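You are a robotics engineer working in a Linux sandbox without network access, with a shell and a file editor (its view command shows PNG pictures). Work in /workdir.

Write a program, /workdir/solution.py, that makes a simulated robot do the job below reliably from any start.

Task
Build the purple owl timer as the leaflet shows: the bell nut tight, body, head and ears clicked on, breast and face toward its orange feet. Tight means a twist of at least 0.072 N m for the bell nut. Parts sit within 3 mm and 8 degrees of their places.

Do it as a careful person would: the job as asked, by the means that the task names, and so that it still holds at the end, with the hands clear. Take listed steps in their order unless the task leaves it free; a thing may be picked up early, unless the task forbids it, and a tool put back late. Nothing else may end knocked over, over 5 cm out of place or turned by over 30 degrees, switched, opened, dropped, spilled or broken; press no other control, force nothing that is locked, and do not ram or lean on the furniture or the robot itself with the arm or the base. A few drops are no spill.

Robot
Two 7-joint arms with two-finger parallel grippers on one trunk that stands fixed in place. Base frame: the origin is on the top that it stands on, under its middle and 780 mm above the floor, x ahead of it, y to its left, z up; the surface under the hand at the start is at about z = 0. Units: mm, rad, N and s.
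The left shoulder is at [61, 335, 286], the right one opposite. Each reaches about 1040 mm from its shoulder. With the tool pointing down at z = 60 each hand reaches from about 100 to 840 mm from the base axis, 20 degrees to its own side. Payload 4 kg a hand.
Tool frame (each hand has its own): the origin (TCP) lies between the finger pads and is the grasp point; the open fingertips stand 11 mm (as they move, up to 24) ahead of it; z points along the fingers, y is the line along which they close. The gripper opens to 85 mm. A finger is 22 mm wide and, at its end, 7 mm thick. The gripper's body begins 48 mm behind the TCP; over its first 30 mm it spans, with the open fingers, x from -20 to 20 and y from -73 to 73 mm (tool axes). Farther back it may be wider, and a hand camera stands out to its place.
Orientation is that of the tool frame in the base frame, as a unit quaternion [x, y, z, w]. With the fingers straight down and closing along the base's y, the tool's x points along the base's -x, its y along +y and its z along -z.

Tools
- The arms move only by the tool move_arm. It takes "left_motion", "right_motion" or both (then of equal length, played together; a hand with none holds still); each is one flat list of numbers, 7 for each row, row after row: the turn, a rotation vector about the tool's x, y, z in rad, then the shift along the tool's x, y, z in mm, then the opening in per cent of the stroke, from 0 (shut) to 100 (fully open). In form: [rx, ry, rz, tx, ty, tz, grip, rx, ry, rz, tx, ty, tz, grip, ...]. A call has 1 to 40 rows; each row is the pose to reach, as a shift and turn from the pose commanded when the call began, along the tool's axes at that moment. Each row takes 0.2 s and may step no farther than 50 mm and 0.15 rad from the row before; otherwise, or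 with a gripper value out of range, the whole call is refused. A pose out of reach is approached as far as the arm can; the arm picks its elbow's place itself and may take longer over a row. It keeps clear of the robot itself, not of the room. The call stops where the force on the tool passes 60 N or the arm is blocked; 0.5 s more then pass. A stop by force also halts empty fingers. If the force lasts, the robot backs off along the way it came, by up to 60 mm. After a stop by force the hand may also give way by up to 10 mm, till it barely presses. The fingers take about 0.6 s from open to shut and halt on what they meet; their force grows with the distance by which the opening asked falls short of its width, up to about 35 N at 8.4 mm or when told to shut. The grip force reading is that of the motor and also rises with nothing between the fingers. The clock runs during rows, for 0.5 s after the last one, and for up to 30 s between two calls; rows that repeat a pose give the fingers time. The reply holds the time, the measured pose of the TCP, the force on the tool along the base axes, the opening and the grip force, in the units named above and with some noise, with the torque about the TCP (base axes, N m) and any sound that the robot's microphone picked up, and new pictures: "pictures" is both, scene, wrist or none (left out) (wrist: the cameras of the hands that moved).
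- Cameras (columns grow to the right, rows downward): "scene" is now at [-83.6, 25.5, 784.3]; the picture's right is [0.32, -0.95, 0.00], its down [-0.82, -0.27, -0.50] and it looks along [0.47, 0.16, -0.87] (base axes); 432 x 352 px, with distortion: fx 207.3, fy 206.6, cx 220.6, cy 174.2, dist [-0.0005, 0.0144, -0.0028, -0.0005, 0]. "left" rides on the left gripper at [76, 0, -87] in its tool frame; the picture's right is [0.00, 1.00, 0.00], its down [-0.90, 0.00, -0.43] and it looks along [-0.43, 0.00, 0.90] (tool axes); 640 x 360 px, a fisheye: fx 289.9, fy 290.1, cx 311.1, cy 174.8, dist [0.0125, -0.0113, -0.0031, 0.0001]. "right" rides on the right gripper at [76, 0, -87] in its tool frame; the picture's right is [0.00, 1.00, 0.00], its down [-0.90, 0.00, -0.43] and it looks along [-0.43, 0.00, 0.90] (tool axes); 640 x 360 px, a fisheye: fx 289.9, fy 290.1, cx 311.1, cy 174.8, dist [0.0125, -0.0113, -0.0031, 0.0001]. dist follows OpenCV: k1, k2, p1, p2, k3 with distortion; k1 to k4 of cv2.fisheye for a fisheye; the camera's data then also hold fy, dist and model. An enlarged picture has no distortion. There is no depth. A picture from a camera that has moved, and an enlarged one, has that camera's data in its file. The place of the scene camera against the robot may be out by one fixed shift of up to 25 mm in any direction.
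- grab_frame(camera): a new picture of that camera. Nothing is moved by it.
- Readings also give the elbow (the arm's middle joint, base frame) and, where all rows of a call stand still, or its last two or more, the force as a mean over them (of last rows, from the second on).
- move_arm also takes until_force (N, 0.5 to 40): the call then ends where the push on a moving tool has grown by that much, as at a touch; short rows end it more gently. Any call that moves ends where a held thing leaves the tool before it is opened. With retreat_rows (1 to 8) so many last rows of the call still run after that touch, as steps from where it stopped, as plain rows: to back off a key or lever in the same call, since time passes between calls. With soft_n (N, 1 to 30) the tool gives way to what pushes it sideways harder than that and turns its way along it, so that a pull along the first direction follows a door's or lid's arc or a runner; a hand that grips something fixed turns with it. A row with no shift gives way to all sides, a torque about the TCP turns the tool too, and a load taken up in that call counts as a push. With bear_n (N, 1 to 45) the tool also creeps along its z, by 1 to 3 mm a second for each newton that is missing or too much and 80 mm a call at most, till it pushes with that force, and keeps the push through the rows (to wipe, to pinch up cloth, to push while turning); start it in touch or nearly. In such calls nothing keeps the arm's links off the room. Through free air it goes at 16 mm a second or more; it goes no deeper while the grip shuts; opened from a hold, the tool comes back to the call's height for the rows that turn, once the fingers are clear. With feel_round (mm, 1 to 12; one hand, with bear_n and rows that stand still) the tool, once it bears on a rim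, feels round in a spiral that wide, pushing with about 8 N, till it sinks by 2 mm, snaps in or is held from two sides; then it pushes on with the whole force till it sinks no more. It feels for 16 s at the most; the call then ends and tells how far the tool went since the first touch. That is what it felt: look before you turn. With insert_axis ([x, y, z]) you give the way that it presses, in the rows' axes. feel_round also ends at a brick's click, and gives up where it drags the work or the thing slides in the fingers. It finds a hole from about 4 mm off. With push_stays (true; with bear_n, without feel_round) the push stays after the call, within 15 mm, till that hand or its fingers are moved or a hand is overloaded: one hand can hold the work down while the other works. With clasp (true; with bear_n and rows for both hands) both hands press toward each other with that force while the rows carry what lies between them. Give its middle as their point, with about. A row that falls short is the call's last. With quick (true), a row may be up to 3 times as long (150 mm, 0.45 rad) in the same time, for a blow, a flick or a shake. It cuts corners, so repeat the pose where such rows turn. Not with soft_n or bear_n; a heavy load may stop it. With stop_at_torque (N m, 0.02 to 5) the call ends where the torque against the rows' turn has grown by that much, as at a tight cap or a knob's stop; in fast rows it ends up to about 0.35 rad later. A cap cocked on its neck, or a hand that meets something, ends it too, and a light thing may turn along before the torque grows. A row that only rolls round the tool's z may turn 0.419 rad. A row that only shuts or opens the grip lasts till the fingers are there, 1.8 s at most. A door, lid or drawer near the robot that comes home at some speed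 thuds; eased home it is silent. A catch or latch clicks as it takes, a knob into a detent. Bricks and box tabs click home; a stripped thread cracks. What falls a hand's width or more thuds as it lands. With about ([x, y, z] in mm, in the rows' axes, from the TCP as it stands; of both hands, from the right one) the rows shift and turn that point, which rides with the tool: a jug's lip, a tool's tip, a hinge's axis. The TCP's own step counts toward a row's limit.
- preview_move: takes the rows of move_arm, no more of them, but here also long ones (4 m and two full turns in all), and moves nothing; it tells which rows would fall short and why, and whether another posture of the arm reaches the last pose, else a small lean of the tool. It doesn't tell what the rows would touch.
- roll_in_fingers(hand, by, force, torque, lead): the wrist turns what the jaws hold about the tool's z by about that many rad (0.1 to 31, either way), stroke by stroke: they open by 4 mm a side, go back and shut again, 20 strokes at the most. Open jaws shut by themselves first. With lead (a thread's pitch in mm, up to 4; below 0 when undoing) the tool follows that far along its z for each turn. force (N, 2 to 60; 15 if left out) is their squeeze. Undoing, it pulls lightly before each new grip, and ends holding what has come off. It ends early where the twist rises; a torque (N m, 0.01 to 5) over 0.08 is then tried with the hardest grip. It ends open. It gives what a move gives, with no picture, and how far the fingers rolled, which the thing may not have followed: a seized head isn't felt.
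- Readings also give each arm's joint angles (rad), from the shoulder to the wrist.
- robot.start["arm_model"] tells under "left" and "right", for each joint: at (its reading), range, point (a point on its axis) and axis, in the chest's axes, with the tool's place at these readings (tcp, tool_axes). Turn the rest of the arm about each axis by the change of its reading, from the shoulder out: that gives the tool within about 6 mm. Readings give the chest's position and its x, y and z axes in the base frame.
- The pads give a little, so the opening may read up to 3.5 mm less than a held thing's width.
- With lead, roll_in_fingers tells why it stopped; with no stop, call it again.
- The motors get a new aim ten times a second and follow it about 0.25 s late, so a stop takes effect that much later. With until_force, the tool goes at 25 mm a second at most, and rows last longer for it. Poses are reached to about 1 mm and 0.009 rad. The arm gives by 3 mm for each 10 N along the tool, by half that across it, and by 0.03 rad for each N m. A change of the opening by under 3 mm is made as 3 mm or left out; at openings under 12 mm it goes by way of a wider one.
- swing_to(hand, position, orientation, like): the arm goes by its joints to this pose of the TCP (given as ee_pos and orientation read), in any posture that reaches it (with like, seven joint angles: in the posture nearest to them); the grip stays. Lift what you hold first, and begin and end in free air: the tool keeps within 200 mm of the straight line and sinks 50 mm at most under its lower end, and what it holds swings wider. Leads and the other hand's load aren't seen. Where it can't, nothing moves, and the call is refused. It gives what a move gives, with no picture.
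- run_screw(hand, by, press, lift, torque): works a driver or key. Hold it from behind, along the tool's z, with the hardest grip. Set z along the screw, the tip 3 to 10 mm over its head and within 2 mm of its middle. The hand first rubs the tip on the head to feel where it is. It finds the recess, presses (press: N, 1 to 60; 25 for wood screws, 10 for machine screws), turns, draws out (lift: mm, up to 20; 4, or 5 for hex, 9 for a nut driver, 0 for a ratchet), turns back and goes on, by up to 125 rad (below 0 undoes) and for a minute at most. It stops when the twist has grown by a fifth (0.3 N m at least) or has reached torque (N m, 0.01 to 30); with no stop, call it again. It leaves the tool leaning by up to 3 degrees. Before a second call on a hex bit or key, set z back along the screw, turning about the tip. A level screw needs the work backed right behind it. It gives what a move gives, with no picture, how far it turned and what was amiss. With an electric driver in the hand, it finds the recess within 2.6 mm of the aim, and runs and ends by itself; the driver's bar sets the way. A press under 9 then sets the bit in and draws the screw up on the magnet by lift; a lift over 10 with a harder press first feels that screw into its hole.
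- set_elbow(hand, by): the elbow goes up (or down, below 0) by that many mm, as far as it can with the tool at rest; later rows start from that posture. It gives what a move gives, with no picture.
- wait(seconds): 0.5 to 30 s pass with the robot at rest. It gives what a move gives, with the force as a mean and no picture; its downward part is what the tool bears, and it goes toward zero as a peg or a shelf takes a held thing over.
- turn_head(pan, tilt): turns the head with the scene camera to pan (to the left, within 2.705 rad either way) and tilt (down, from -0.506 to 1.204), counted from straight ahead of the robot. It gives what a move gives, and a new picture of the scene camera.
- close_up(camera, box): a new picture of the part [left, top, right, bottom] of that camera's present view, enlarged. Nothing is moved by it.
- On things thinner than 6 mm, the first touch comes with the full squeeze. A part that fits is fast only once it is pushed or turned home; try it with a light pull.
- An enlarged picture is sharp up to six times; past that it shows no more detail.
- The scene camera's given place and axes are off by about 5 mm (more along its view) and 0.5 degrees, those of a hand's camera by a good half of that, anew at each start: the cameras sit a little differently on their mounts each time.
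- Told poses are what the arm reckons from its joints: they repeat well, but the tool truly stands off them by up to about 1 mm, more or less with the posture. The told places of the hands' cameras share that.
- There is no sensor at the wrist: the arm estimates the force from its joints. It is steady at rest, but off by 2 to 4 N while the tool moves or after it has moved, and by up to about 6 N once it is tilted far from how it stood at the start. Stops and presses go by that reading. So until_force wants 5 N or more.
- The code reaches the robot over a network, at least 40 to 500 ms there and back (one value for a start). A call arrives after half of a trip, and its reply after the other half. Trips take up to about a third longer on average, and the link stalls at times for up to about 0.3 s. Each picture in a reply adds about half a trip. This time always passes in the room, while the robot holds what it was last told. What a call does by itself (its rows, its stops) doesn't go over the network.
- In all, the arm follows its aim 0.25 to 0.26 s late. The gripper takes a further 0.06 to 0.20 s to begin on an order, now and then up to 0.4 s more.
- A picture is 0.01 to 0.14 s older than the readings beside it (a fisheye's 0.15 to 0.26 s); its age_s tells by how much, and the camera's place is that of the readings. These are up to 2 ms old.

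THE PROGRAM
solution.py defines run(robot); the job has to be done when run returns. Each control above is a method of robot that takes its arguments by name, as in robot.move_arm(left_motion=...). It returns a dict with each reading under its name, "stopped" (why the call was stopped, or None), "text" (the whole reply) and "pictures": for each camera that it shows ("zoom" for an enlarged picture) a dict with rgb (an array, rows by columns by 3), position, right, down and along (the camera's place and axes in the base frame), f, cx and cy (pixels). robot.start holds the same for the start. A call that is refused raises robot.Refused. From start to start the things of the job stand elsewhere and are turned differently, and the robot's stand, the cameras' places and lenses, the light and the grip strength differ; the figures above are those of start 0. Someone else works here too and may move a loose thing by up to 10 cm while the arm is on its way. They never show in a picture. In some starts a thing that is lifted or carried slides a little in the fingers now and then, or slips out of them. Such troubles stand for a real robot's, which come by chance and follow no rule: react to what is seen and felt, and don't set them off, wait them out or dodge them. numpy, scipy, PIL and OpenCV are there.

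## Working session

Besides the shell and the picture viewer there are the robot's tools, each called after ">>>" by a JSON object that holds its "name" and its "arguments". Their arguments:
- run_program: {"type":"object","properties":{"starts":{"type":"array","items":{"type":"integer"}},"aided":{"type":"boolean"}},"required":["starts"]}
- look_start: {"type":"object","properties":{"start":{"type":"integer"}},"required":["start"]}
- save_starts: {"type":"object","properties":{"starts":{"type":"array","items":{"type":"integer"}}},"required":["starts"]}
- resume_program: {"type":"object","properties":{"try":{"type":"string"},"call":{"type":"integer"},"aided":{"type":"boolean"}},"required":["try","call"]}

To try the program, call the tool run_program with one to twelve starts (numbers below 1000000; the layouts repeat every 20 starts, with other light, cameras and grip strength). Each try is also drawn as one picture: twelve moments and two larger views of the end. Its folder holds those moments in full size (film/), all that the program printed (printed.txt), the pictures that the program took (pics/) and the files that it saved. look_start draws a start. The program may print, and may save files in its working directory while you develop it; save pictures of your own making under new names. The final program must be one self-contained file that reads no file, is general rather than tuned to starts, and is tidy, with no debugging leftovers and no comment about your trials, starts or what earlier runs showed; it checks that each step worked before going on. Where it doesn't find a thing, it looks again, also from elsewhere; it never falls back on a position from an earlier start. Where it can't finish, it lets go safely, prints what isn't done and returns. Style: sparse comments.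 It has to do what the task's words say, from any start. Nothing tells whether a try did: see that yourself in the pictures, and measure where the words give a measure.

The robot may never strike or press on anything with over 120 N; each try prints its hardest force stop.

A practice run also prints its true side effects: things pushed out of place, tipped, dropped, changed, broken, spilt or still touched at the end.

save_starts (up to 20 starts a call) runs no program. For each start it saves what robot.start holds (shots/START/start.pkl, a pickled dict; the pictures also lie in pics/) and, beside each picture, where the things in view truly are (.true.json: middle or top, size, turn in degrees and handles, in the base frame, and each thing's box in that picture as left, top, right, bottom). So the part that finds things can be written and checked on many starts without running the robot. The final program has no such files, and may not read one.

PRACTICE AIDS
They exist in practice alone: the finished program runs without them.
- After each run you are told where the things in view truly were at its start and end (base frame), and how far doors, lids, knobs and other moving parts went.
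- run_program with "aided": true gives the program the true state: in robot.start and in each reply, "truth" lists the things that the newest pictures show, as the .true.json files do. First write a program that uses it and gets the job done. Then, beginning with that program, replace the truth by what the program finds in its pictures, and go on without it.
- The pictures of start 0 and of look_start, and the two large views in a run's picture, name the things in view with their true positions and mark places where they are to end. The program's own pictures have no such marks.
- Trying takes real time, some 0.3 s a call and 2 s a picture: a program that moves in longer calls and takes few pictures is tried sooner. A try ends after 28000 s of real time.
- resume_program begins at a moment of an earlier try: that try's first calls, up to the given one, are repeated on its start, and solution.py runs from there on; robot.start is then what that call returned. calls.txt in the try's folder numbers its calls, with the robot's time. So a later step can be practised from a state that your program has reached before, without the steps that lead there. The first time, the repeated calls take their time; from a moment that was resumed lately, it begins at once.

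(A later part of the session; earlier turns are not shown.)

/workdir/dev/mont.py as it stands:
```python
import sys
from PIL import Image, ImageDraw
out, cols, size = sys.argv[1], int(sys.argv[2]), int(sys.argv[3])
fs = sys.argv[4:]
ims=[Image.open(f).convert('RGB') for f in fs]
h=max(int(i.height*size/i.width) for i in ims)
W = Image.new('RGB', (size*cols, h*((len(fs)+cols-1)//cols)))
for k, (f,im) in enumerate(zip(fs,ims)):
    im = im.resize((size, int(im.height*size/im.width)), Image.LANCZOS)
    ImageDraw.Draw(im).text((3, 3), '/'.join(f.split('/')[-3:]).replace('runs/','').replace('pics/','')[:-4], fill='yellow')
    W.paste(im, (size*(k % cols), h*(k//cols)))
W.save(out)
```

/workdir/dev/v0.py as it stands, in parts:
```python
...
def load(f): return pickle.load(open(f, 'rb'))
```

View /tmp/m1.png

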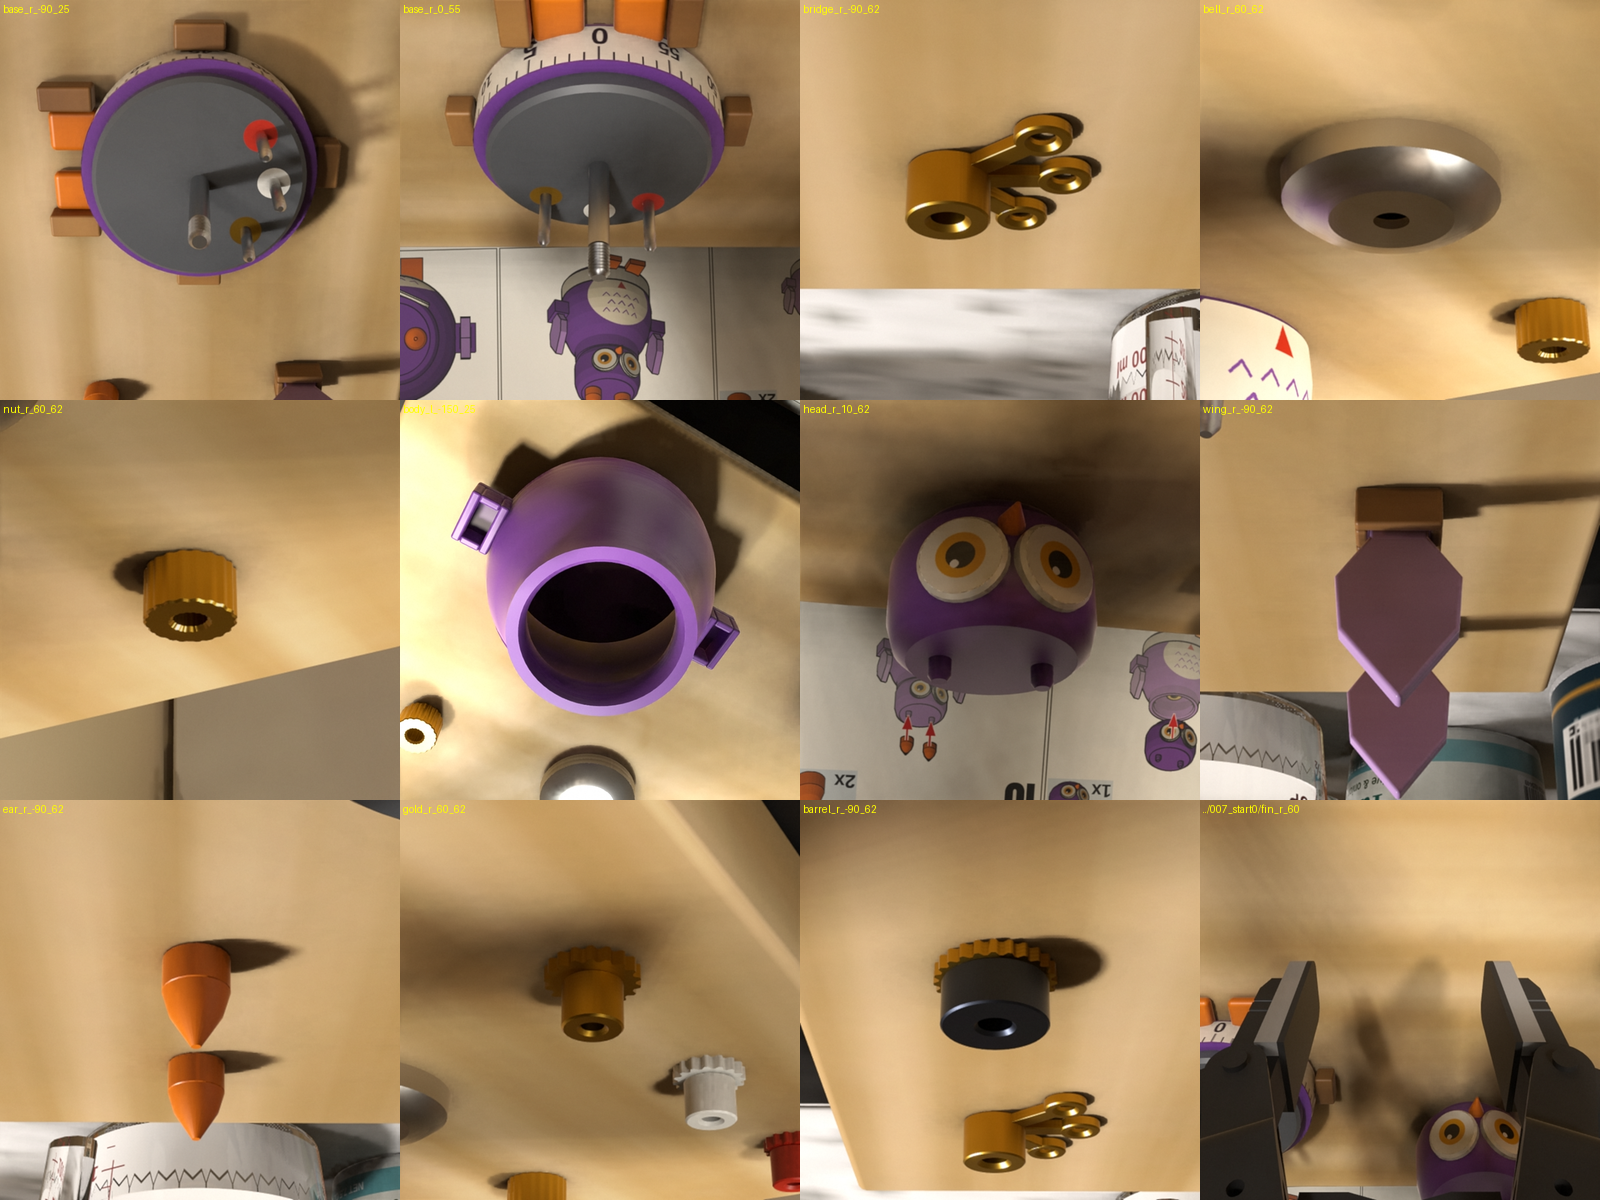

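```bash
cd /workdir && python dev/mont.py /tmp/m2.png 5 380 $(for i in $(seq 0 19); do echo shots/$i/pics/000_scene.png; done) && python - <<'E'
import pickle,json,numpy as np
from scipy.spatial.transform import Rotation as R
np.set_printoptions(precision=2,suppress=True,linewidth=200)
for s in range(20):
    d=pickle.load(open(f'shots/{s}/start.pkl','rb'))
    out=[]
    for side,sy in (('left',330),('right',-330)):
        p=np.array(d[side+'_ee_pos']); M=R.from_quat(d[side+'_orientation']).as_matrix()
        yaw=np.arctan2(-M[0,1],M[1,1]); az=np.arctan2(p[1]-sy,p[0]-60)
        out.append(f"{p} y{yaw:.2f} d{yaw-az:.2f} j7 {d[side+'_joint angles'][6]:.2f} zz{M[2,2]:.2f}")
    t=json.load(open(f'shots/{s}/pics/000_scene.true.json'))['things']
    b=[x for x in t if x['name']=='timer base'][0]['centre']
    o=[(x['name'],int(x['centre'][0]-b[0]+339),int(x['centre'][1]-b[1]+62),x.get('foot_top_z',[0,0])[1]) for x in t if 'size' in x and not any(k in x['name'] for k in ('gear','owl','timer','ear t','bell','barrel'))]
    print(s,*out,o)
print(d['arm_model']['left'], d['arm_model']['right'])
print(d.keys(), d['left_orientation'])
E
```

```text
0 [480.9 402.6 321.3] y-0.00 d-0.17 j7 -2.78 zz-1.00 [373.6 -40.6 381.8] y-0.00 d-0.75 j7 2.41 zz-1.00 [('salt canister', 486, -218, 136.0)]
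1 [423.7 604.1 304.7] y-0.00 d-0.65 j7 -2.40 zz-1.00 [373.3  46.5 279.5] y-0.00 d-0.88 j7 2.27 zz-1.00 [('salt canister', 486, -218, 136.0)]Traceback (most recent call last):
  File "<stdin>", line 12, in <module>
IndexError: list index out of range
```

View /tmp/m2.png

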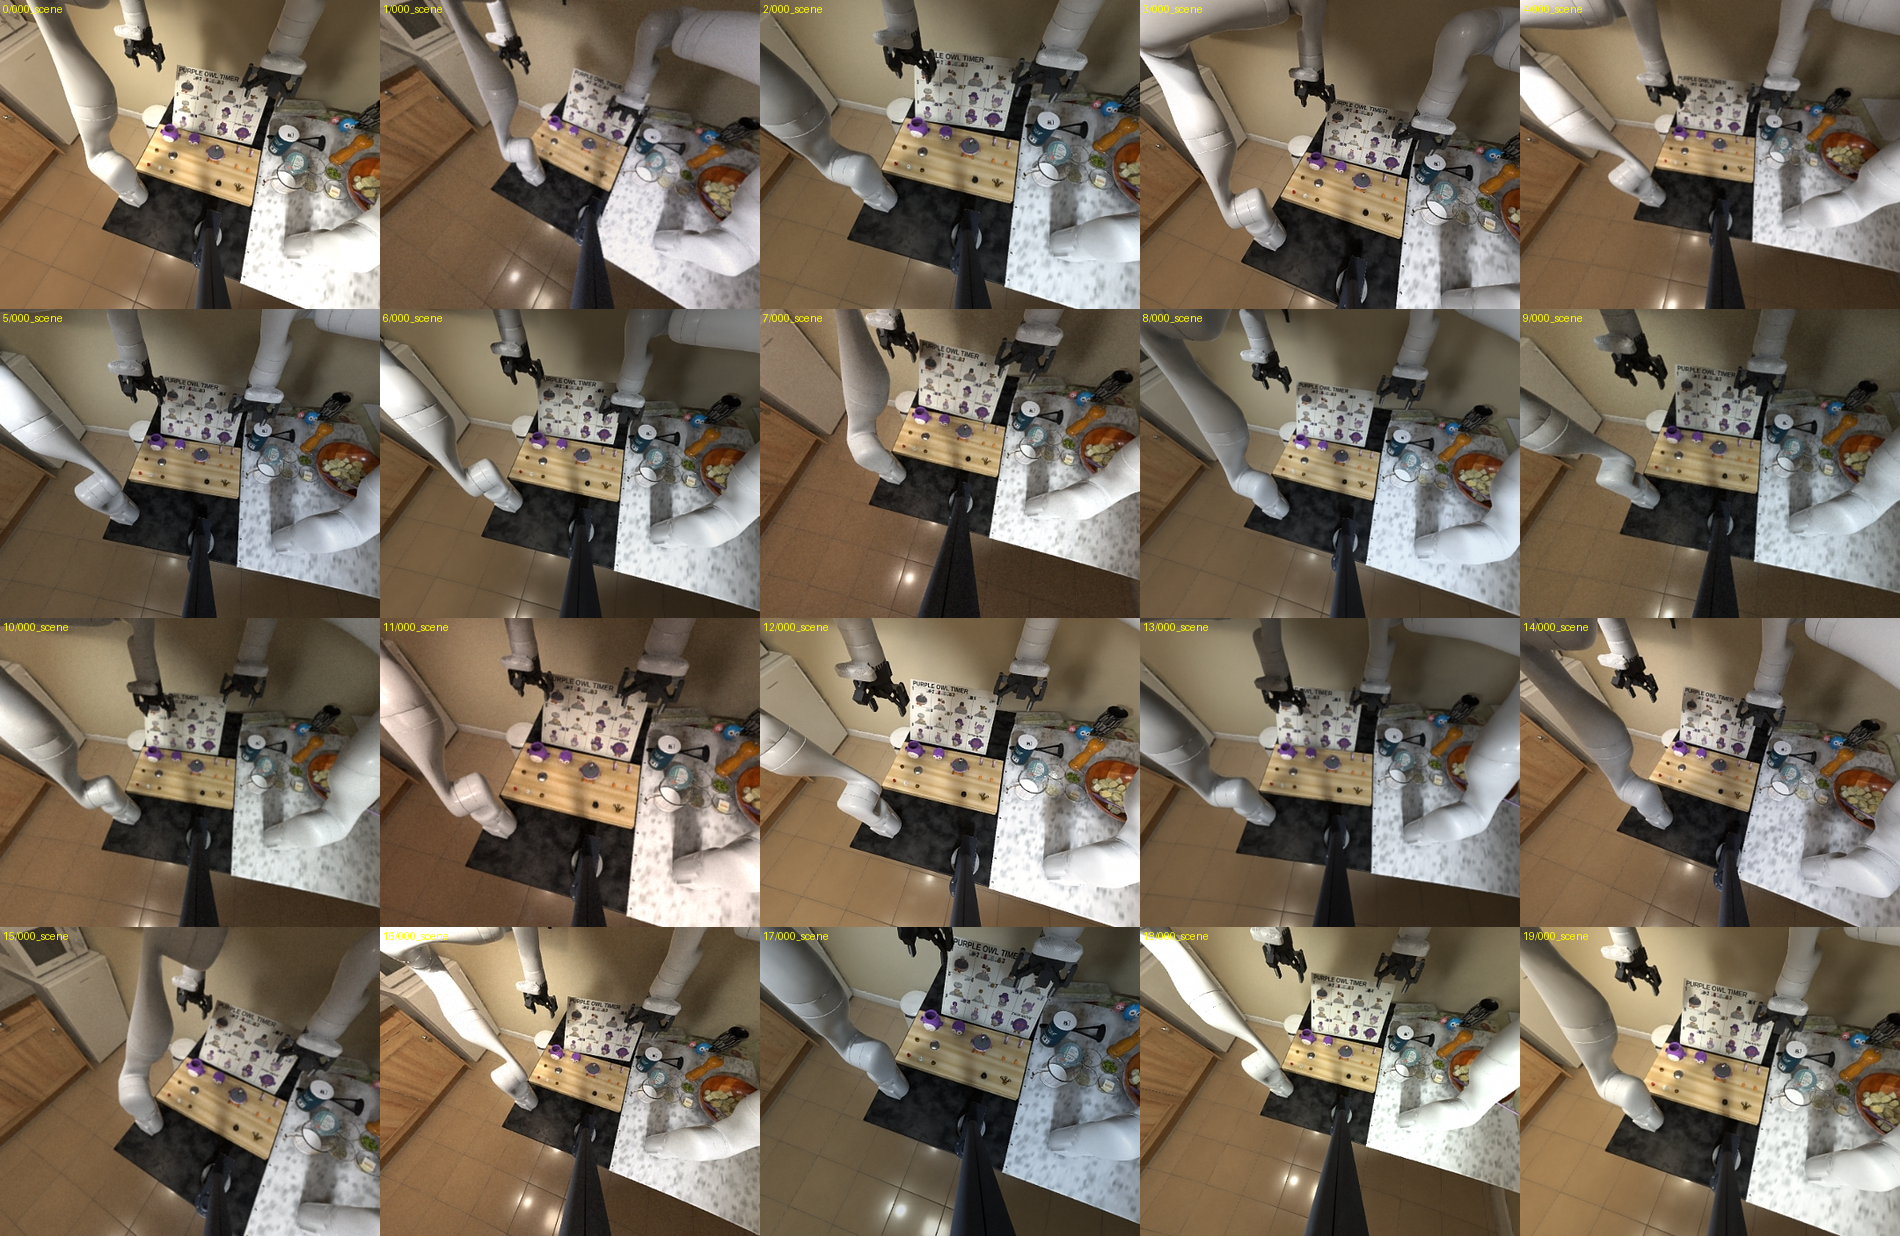

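```bash
cd /workdir && python - <<'E'
import pickle,json,numpy as np
from scipy.spatial.transform import Rotation as R
np.set_printoptions(precision=2,suppress=True,linewidth=200)
for s in range(20):
    d=pickle.load(open(f'shots/{s}/start.pkl','rb'))
    out=[]
    for side,sy in (('left',330),('right',-330)):
        p=np.array(d[side+'_ee_pos']); M=R.from_quat(d[side+'_orientation']).as_matrix()
        yaw=np.arctan2(-M[0,1],M[1,1]); az=np.arctan2(p[1]-sy,p[0]-60)
        out.append(f"{p} y{yaw:.2f} d{yaw-az:.2f} j7 {d[side+'_joint angles'][6]:.2f} zz{M[2,2]:.2f}")
    t=json.load(open(f'shots/{s}/pics/000_scene.true.json'))['things']
    print(s,*out,len(t), d['head pan, tilt'] if 'head pan, tilt' in d else '', d['pictures']['scene']['f'],d['pictures']['left']['f'],d['pictures']['right']['f'])
print(d['arm_model']['left'], d['arm_model']['right'])
print(d.keys(), d['left_orientation'])
E
```

```text
0 [480.9 402.6 321.3] y-0.00 d-0.17 j7 -2.78 zz-1.00 [373.6 -40.6 381.8] y-0.00 d-0.75 j7 2.41 zz-1.00 16 [0.323, 1.052] 207.3 289.9 289.9
1 [423.7 604.1 304.7] y-0.00 d-0.65 j7 -2.40 zz-1.00 [373.3  46.5 279.5] y-0.00 d-0.88 j7 2.27 zz-1.00 16 [0.48, 1.066] 171.4 289.9 289.9
2 [374.2 266.4 333.4] y-0.00 d0.20 j7 2.94 zz-1.00 [364.1 -91.9 354.9] y0.00 d-0.66 j7 2.41 zz-1.00 16 [0.251, 1.068] 224.4 289.9 289.9
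3 [460.  290.  359.4] y-0.00 d0.10 j7 2.61 zz-1.00 [369.6 -71.3 345.9] y0.00 d-0.70 j7 2.38 zz-1.00 16 [0.349, 0.878] 210.2 289.9 289.9
4 [371.3 272.9 328.2] y0.00 d0.19 j7 2.21 zz-1.00 [ 362.6 -101.4  365.4] y-0.00 d-0.65 j7 2.44 zz-1.00 16 [0.169, 1.033] 173.5 289.9 289.9
5 [379.6 259.5 364.2] y0.00 d0.22 j7 2.24 zz-1.00 [364.4 -93.8 342.4] y-0.00 d-0.66 j7 2.42 zz-1.00 16 [0.175, 1.023] 194.8 289.9 289.9
6 [441.9 316.6 339.5] y-0.00 d0.04 j7 2.63 zz-1.00 [373.  -50.6 290.8] y0.00 d-0.73 j7 2.36 zz-1.00 16 [0.211, 1.072] 192.0 289.9 289.9
7 [475.1 362.9 289.6] y-0.00 d-0.08 j7 -2.54 zz-1.00 [368.8 -73.5 379.9] y-0.00 d-0.69 j7 2.45 zz-1.00 16 [0.239, 1.201] 183.4 289.9 289.9
8 [464.7 421.  348.6] y-0.00 d-0.22 j7 -2.82 zz-1.00 [455.6 -62.3 372.3] y-0.00 d-0.59 j7 2.46 zz-1.00 16 [0.264, 1.016] 185.5 289.9 289.9
9 [345.8 303.3 377.1] y0.00 d0.10 j7 2.77 zz-1.00 [373.1 -46.4 350.3] y-0.00 d-0.74 j7 2.36 zz-1.00 16 [0.188, 1.108] 193.4 289.9 289.9
10 [395.6 234.4 316.6] y-0.00 d0.28 j7 2.68 zz-1.00 [455.4 -68.3 368.6] y-0.00 d-0.59 j7 2.48 zz-1.00 16 [0.162, 1.068] 183.6 289.9 289.9
11 [452.9 300.5 290.5] y-0.00 d0.07 j7 2.57 zz-1.00 [372.5 -51.4 385.8] y-0.00 d-0.73 j7 2.42 zz-1.00 16 [0.251, 1.025] 230.7 289.9 289.9
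12 [321.3 328.9 386.4] y-0.00 d0.00 j7 2.58 zz-1.00 [457.3 -48.1 371.6] y-0.00 d-0.62 j7 2.46 zz-1.00 16 [0.246, 1.018] 206.7 289.9 289.9
13 [394.3 236.8 309.8] y-0.00 d0.27 j7 2.81 zz-1.00 [455.9 -62.6 287.6] y-0.00 d-0.60 j7 2.44 zz-1.00 16 [0.129, 1.08] 191.2 289.9 289.9
14 [398.4 484.4 372.1] y-0.00 d-0.43 j7 -2.61 zz-1.00 [375.1  32.  364.4] y-0.00 d-0.86 j7 2.30 zz-1.00 16 [0.321, 1.002] 189.0 289.9 289.9
15 [460.4 358.3 292.1] y0.00 d-0.07 j7 -2.63 zz-1.00 [371.9 -57.5 312. ] y-0.00 d-0.72 j7 2.37 zz-1.00 16 [0.522, 1.007] 208.5 289.9 289.9
16 [411.6 354.4 286.1] y-0.00 d-0.07 j7 2.23 zz-1.00 [367.9 -78.9 353.6] y-0.00 d-0.68 j7 2.40 zz-1.00 16 [0.347, 1.1] 165.7 289.9 289.9
17 [372.8 269.5 361.3] y-0.00 d0.19 j7 2.95 zz-1.00 [374.1 -41.8 334.7] y-0.00 d-0.74 j7 2.37 zz-1.00 16 [0.33, 1.201] 218.8 289.9 289.9
18 [428.2 335.6 357.4] y0.00 d-0.01 j7 2.28 zz-1.00 [456.2 -59.3 372.3] y-0.00 d-0.60 j7 2.45 zz-1.00 16 [0.267, 1.201] 164.6 289.9 289.9
19 [439.3 447.5 312.9] y-0.00 d-0.30 j7 -2.72 zz-1.00 [373.4 -38.6 307.8] y-0.00 d-0.75 j7 2.35 zz-1.00 16 [0.291, 1.061] 212.4 289.9 289.9
{'at': [0.08657, 0.22707, 0.4969, 1.60274, -0.11083, 1.34024, -2.71608], 'range': [[-3.05433, 3.05433], [-2.19911, 2.19911], [-3.05433, 3.05433], [0.03491, 2.53073], [-3.05433, 3.05433], [-2.04204, 2.04204], [-3.05433, 3.05433]], 'point': [[60.0, 330.0, -128.3], [60.5, 335.4, 0.0], [108.2, 337.6, 205.0], [157.9, 327.7, 409.3], [345.2, 405.5, 360.9], [439.2, 447.9, 336.7], [439.2, 447.6, 169.2]], 'axis': [[0.0, 0.0, -1.0], [0.0864, 0.9963, 0.0], [0.2243, -0.0194, 0.9743], [-0.3868, 0.9159, 0.1073], [0.8869, 0.4014, -0.2289], [-0.4124, 0.911, -0.0004], [-0.0002, -0.0005, -1.0]], 'slides': [False, False, False, False, False, False, False], 'tcp': [439.2, 447.5, 27.2], 'tool_axes': [[-1.0,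 0.0004, 0.0002], [0.0004, 1.0, -0.0005], [-0.0002, -0.0005, -1.0]]} {'at': [0.64507, 0.30107, -0.13875, 1.49994, 0.04259, 1.34495, 2.3548], 'range': [[-3.05433, 3.05433], [-2.19911, 2.19911], [-3.05433, 3.05433], [0.03491, 2.53073], [-3.05433, 3.05433], [-2.04204, 2.04204], [-3.05433, 3.05433]], 'point': [[60.0, -330.0, -128.3], [63.2, -334.3, 0.0], [116.9, -301.9, 201.0], [162.3, -259.8, 402.1], [301.1, -111.5, 355.5], [373.9, -38.2, 331.6], [373.7, -38.3, 164.2]], 'axis': [[0.0, 0.0, 1.0], [-0.6013, 0.7991, 0.0], [-0.2369, -0.1783, -0.955], [-0.701, 0.7119, 0.041], [-0.6877, -0.6902, 0.2252], [-0.7085, 0.7058, -0.0005], [0.0005, 0.0012, 1.0]], 'slides': [False, False, False, False, False, False, False], 'tcp': [373.6, -38.5, 22.1], 'tool_axes': [[-1.0, -0.0005, 0.0005], [-0.0005, 1.0, -0.0012], [-0.0005, -0.0012, -1.0]]}
dict_keys(['stopped', 'text', 't', 'left_ee_pos', 'left_orientation', 'left_ft_force', 'left_wrist_torque', 'left_width', 'left_gripper_force', 'left_joint angles', 'left_elbow', 'right_ee_pos', 'right_orientation', 'right_ft_force', 'right_wrist_torque', 'right_width', 'right_gripper_force', 'right_joint angles', 'right_elbow', 'chest position', 'chest axes', 'head pan, tilt', 'pictures', 'arm_model']) [0.0, 1.0, 0.0, 0.0]
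```

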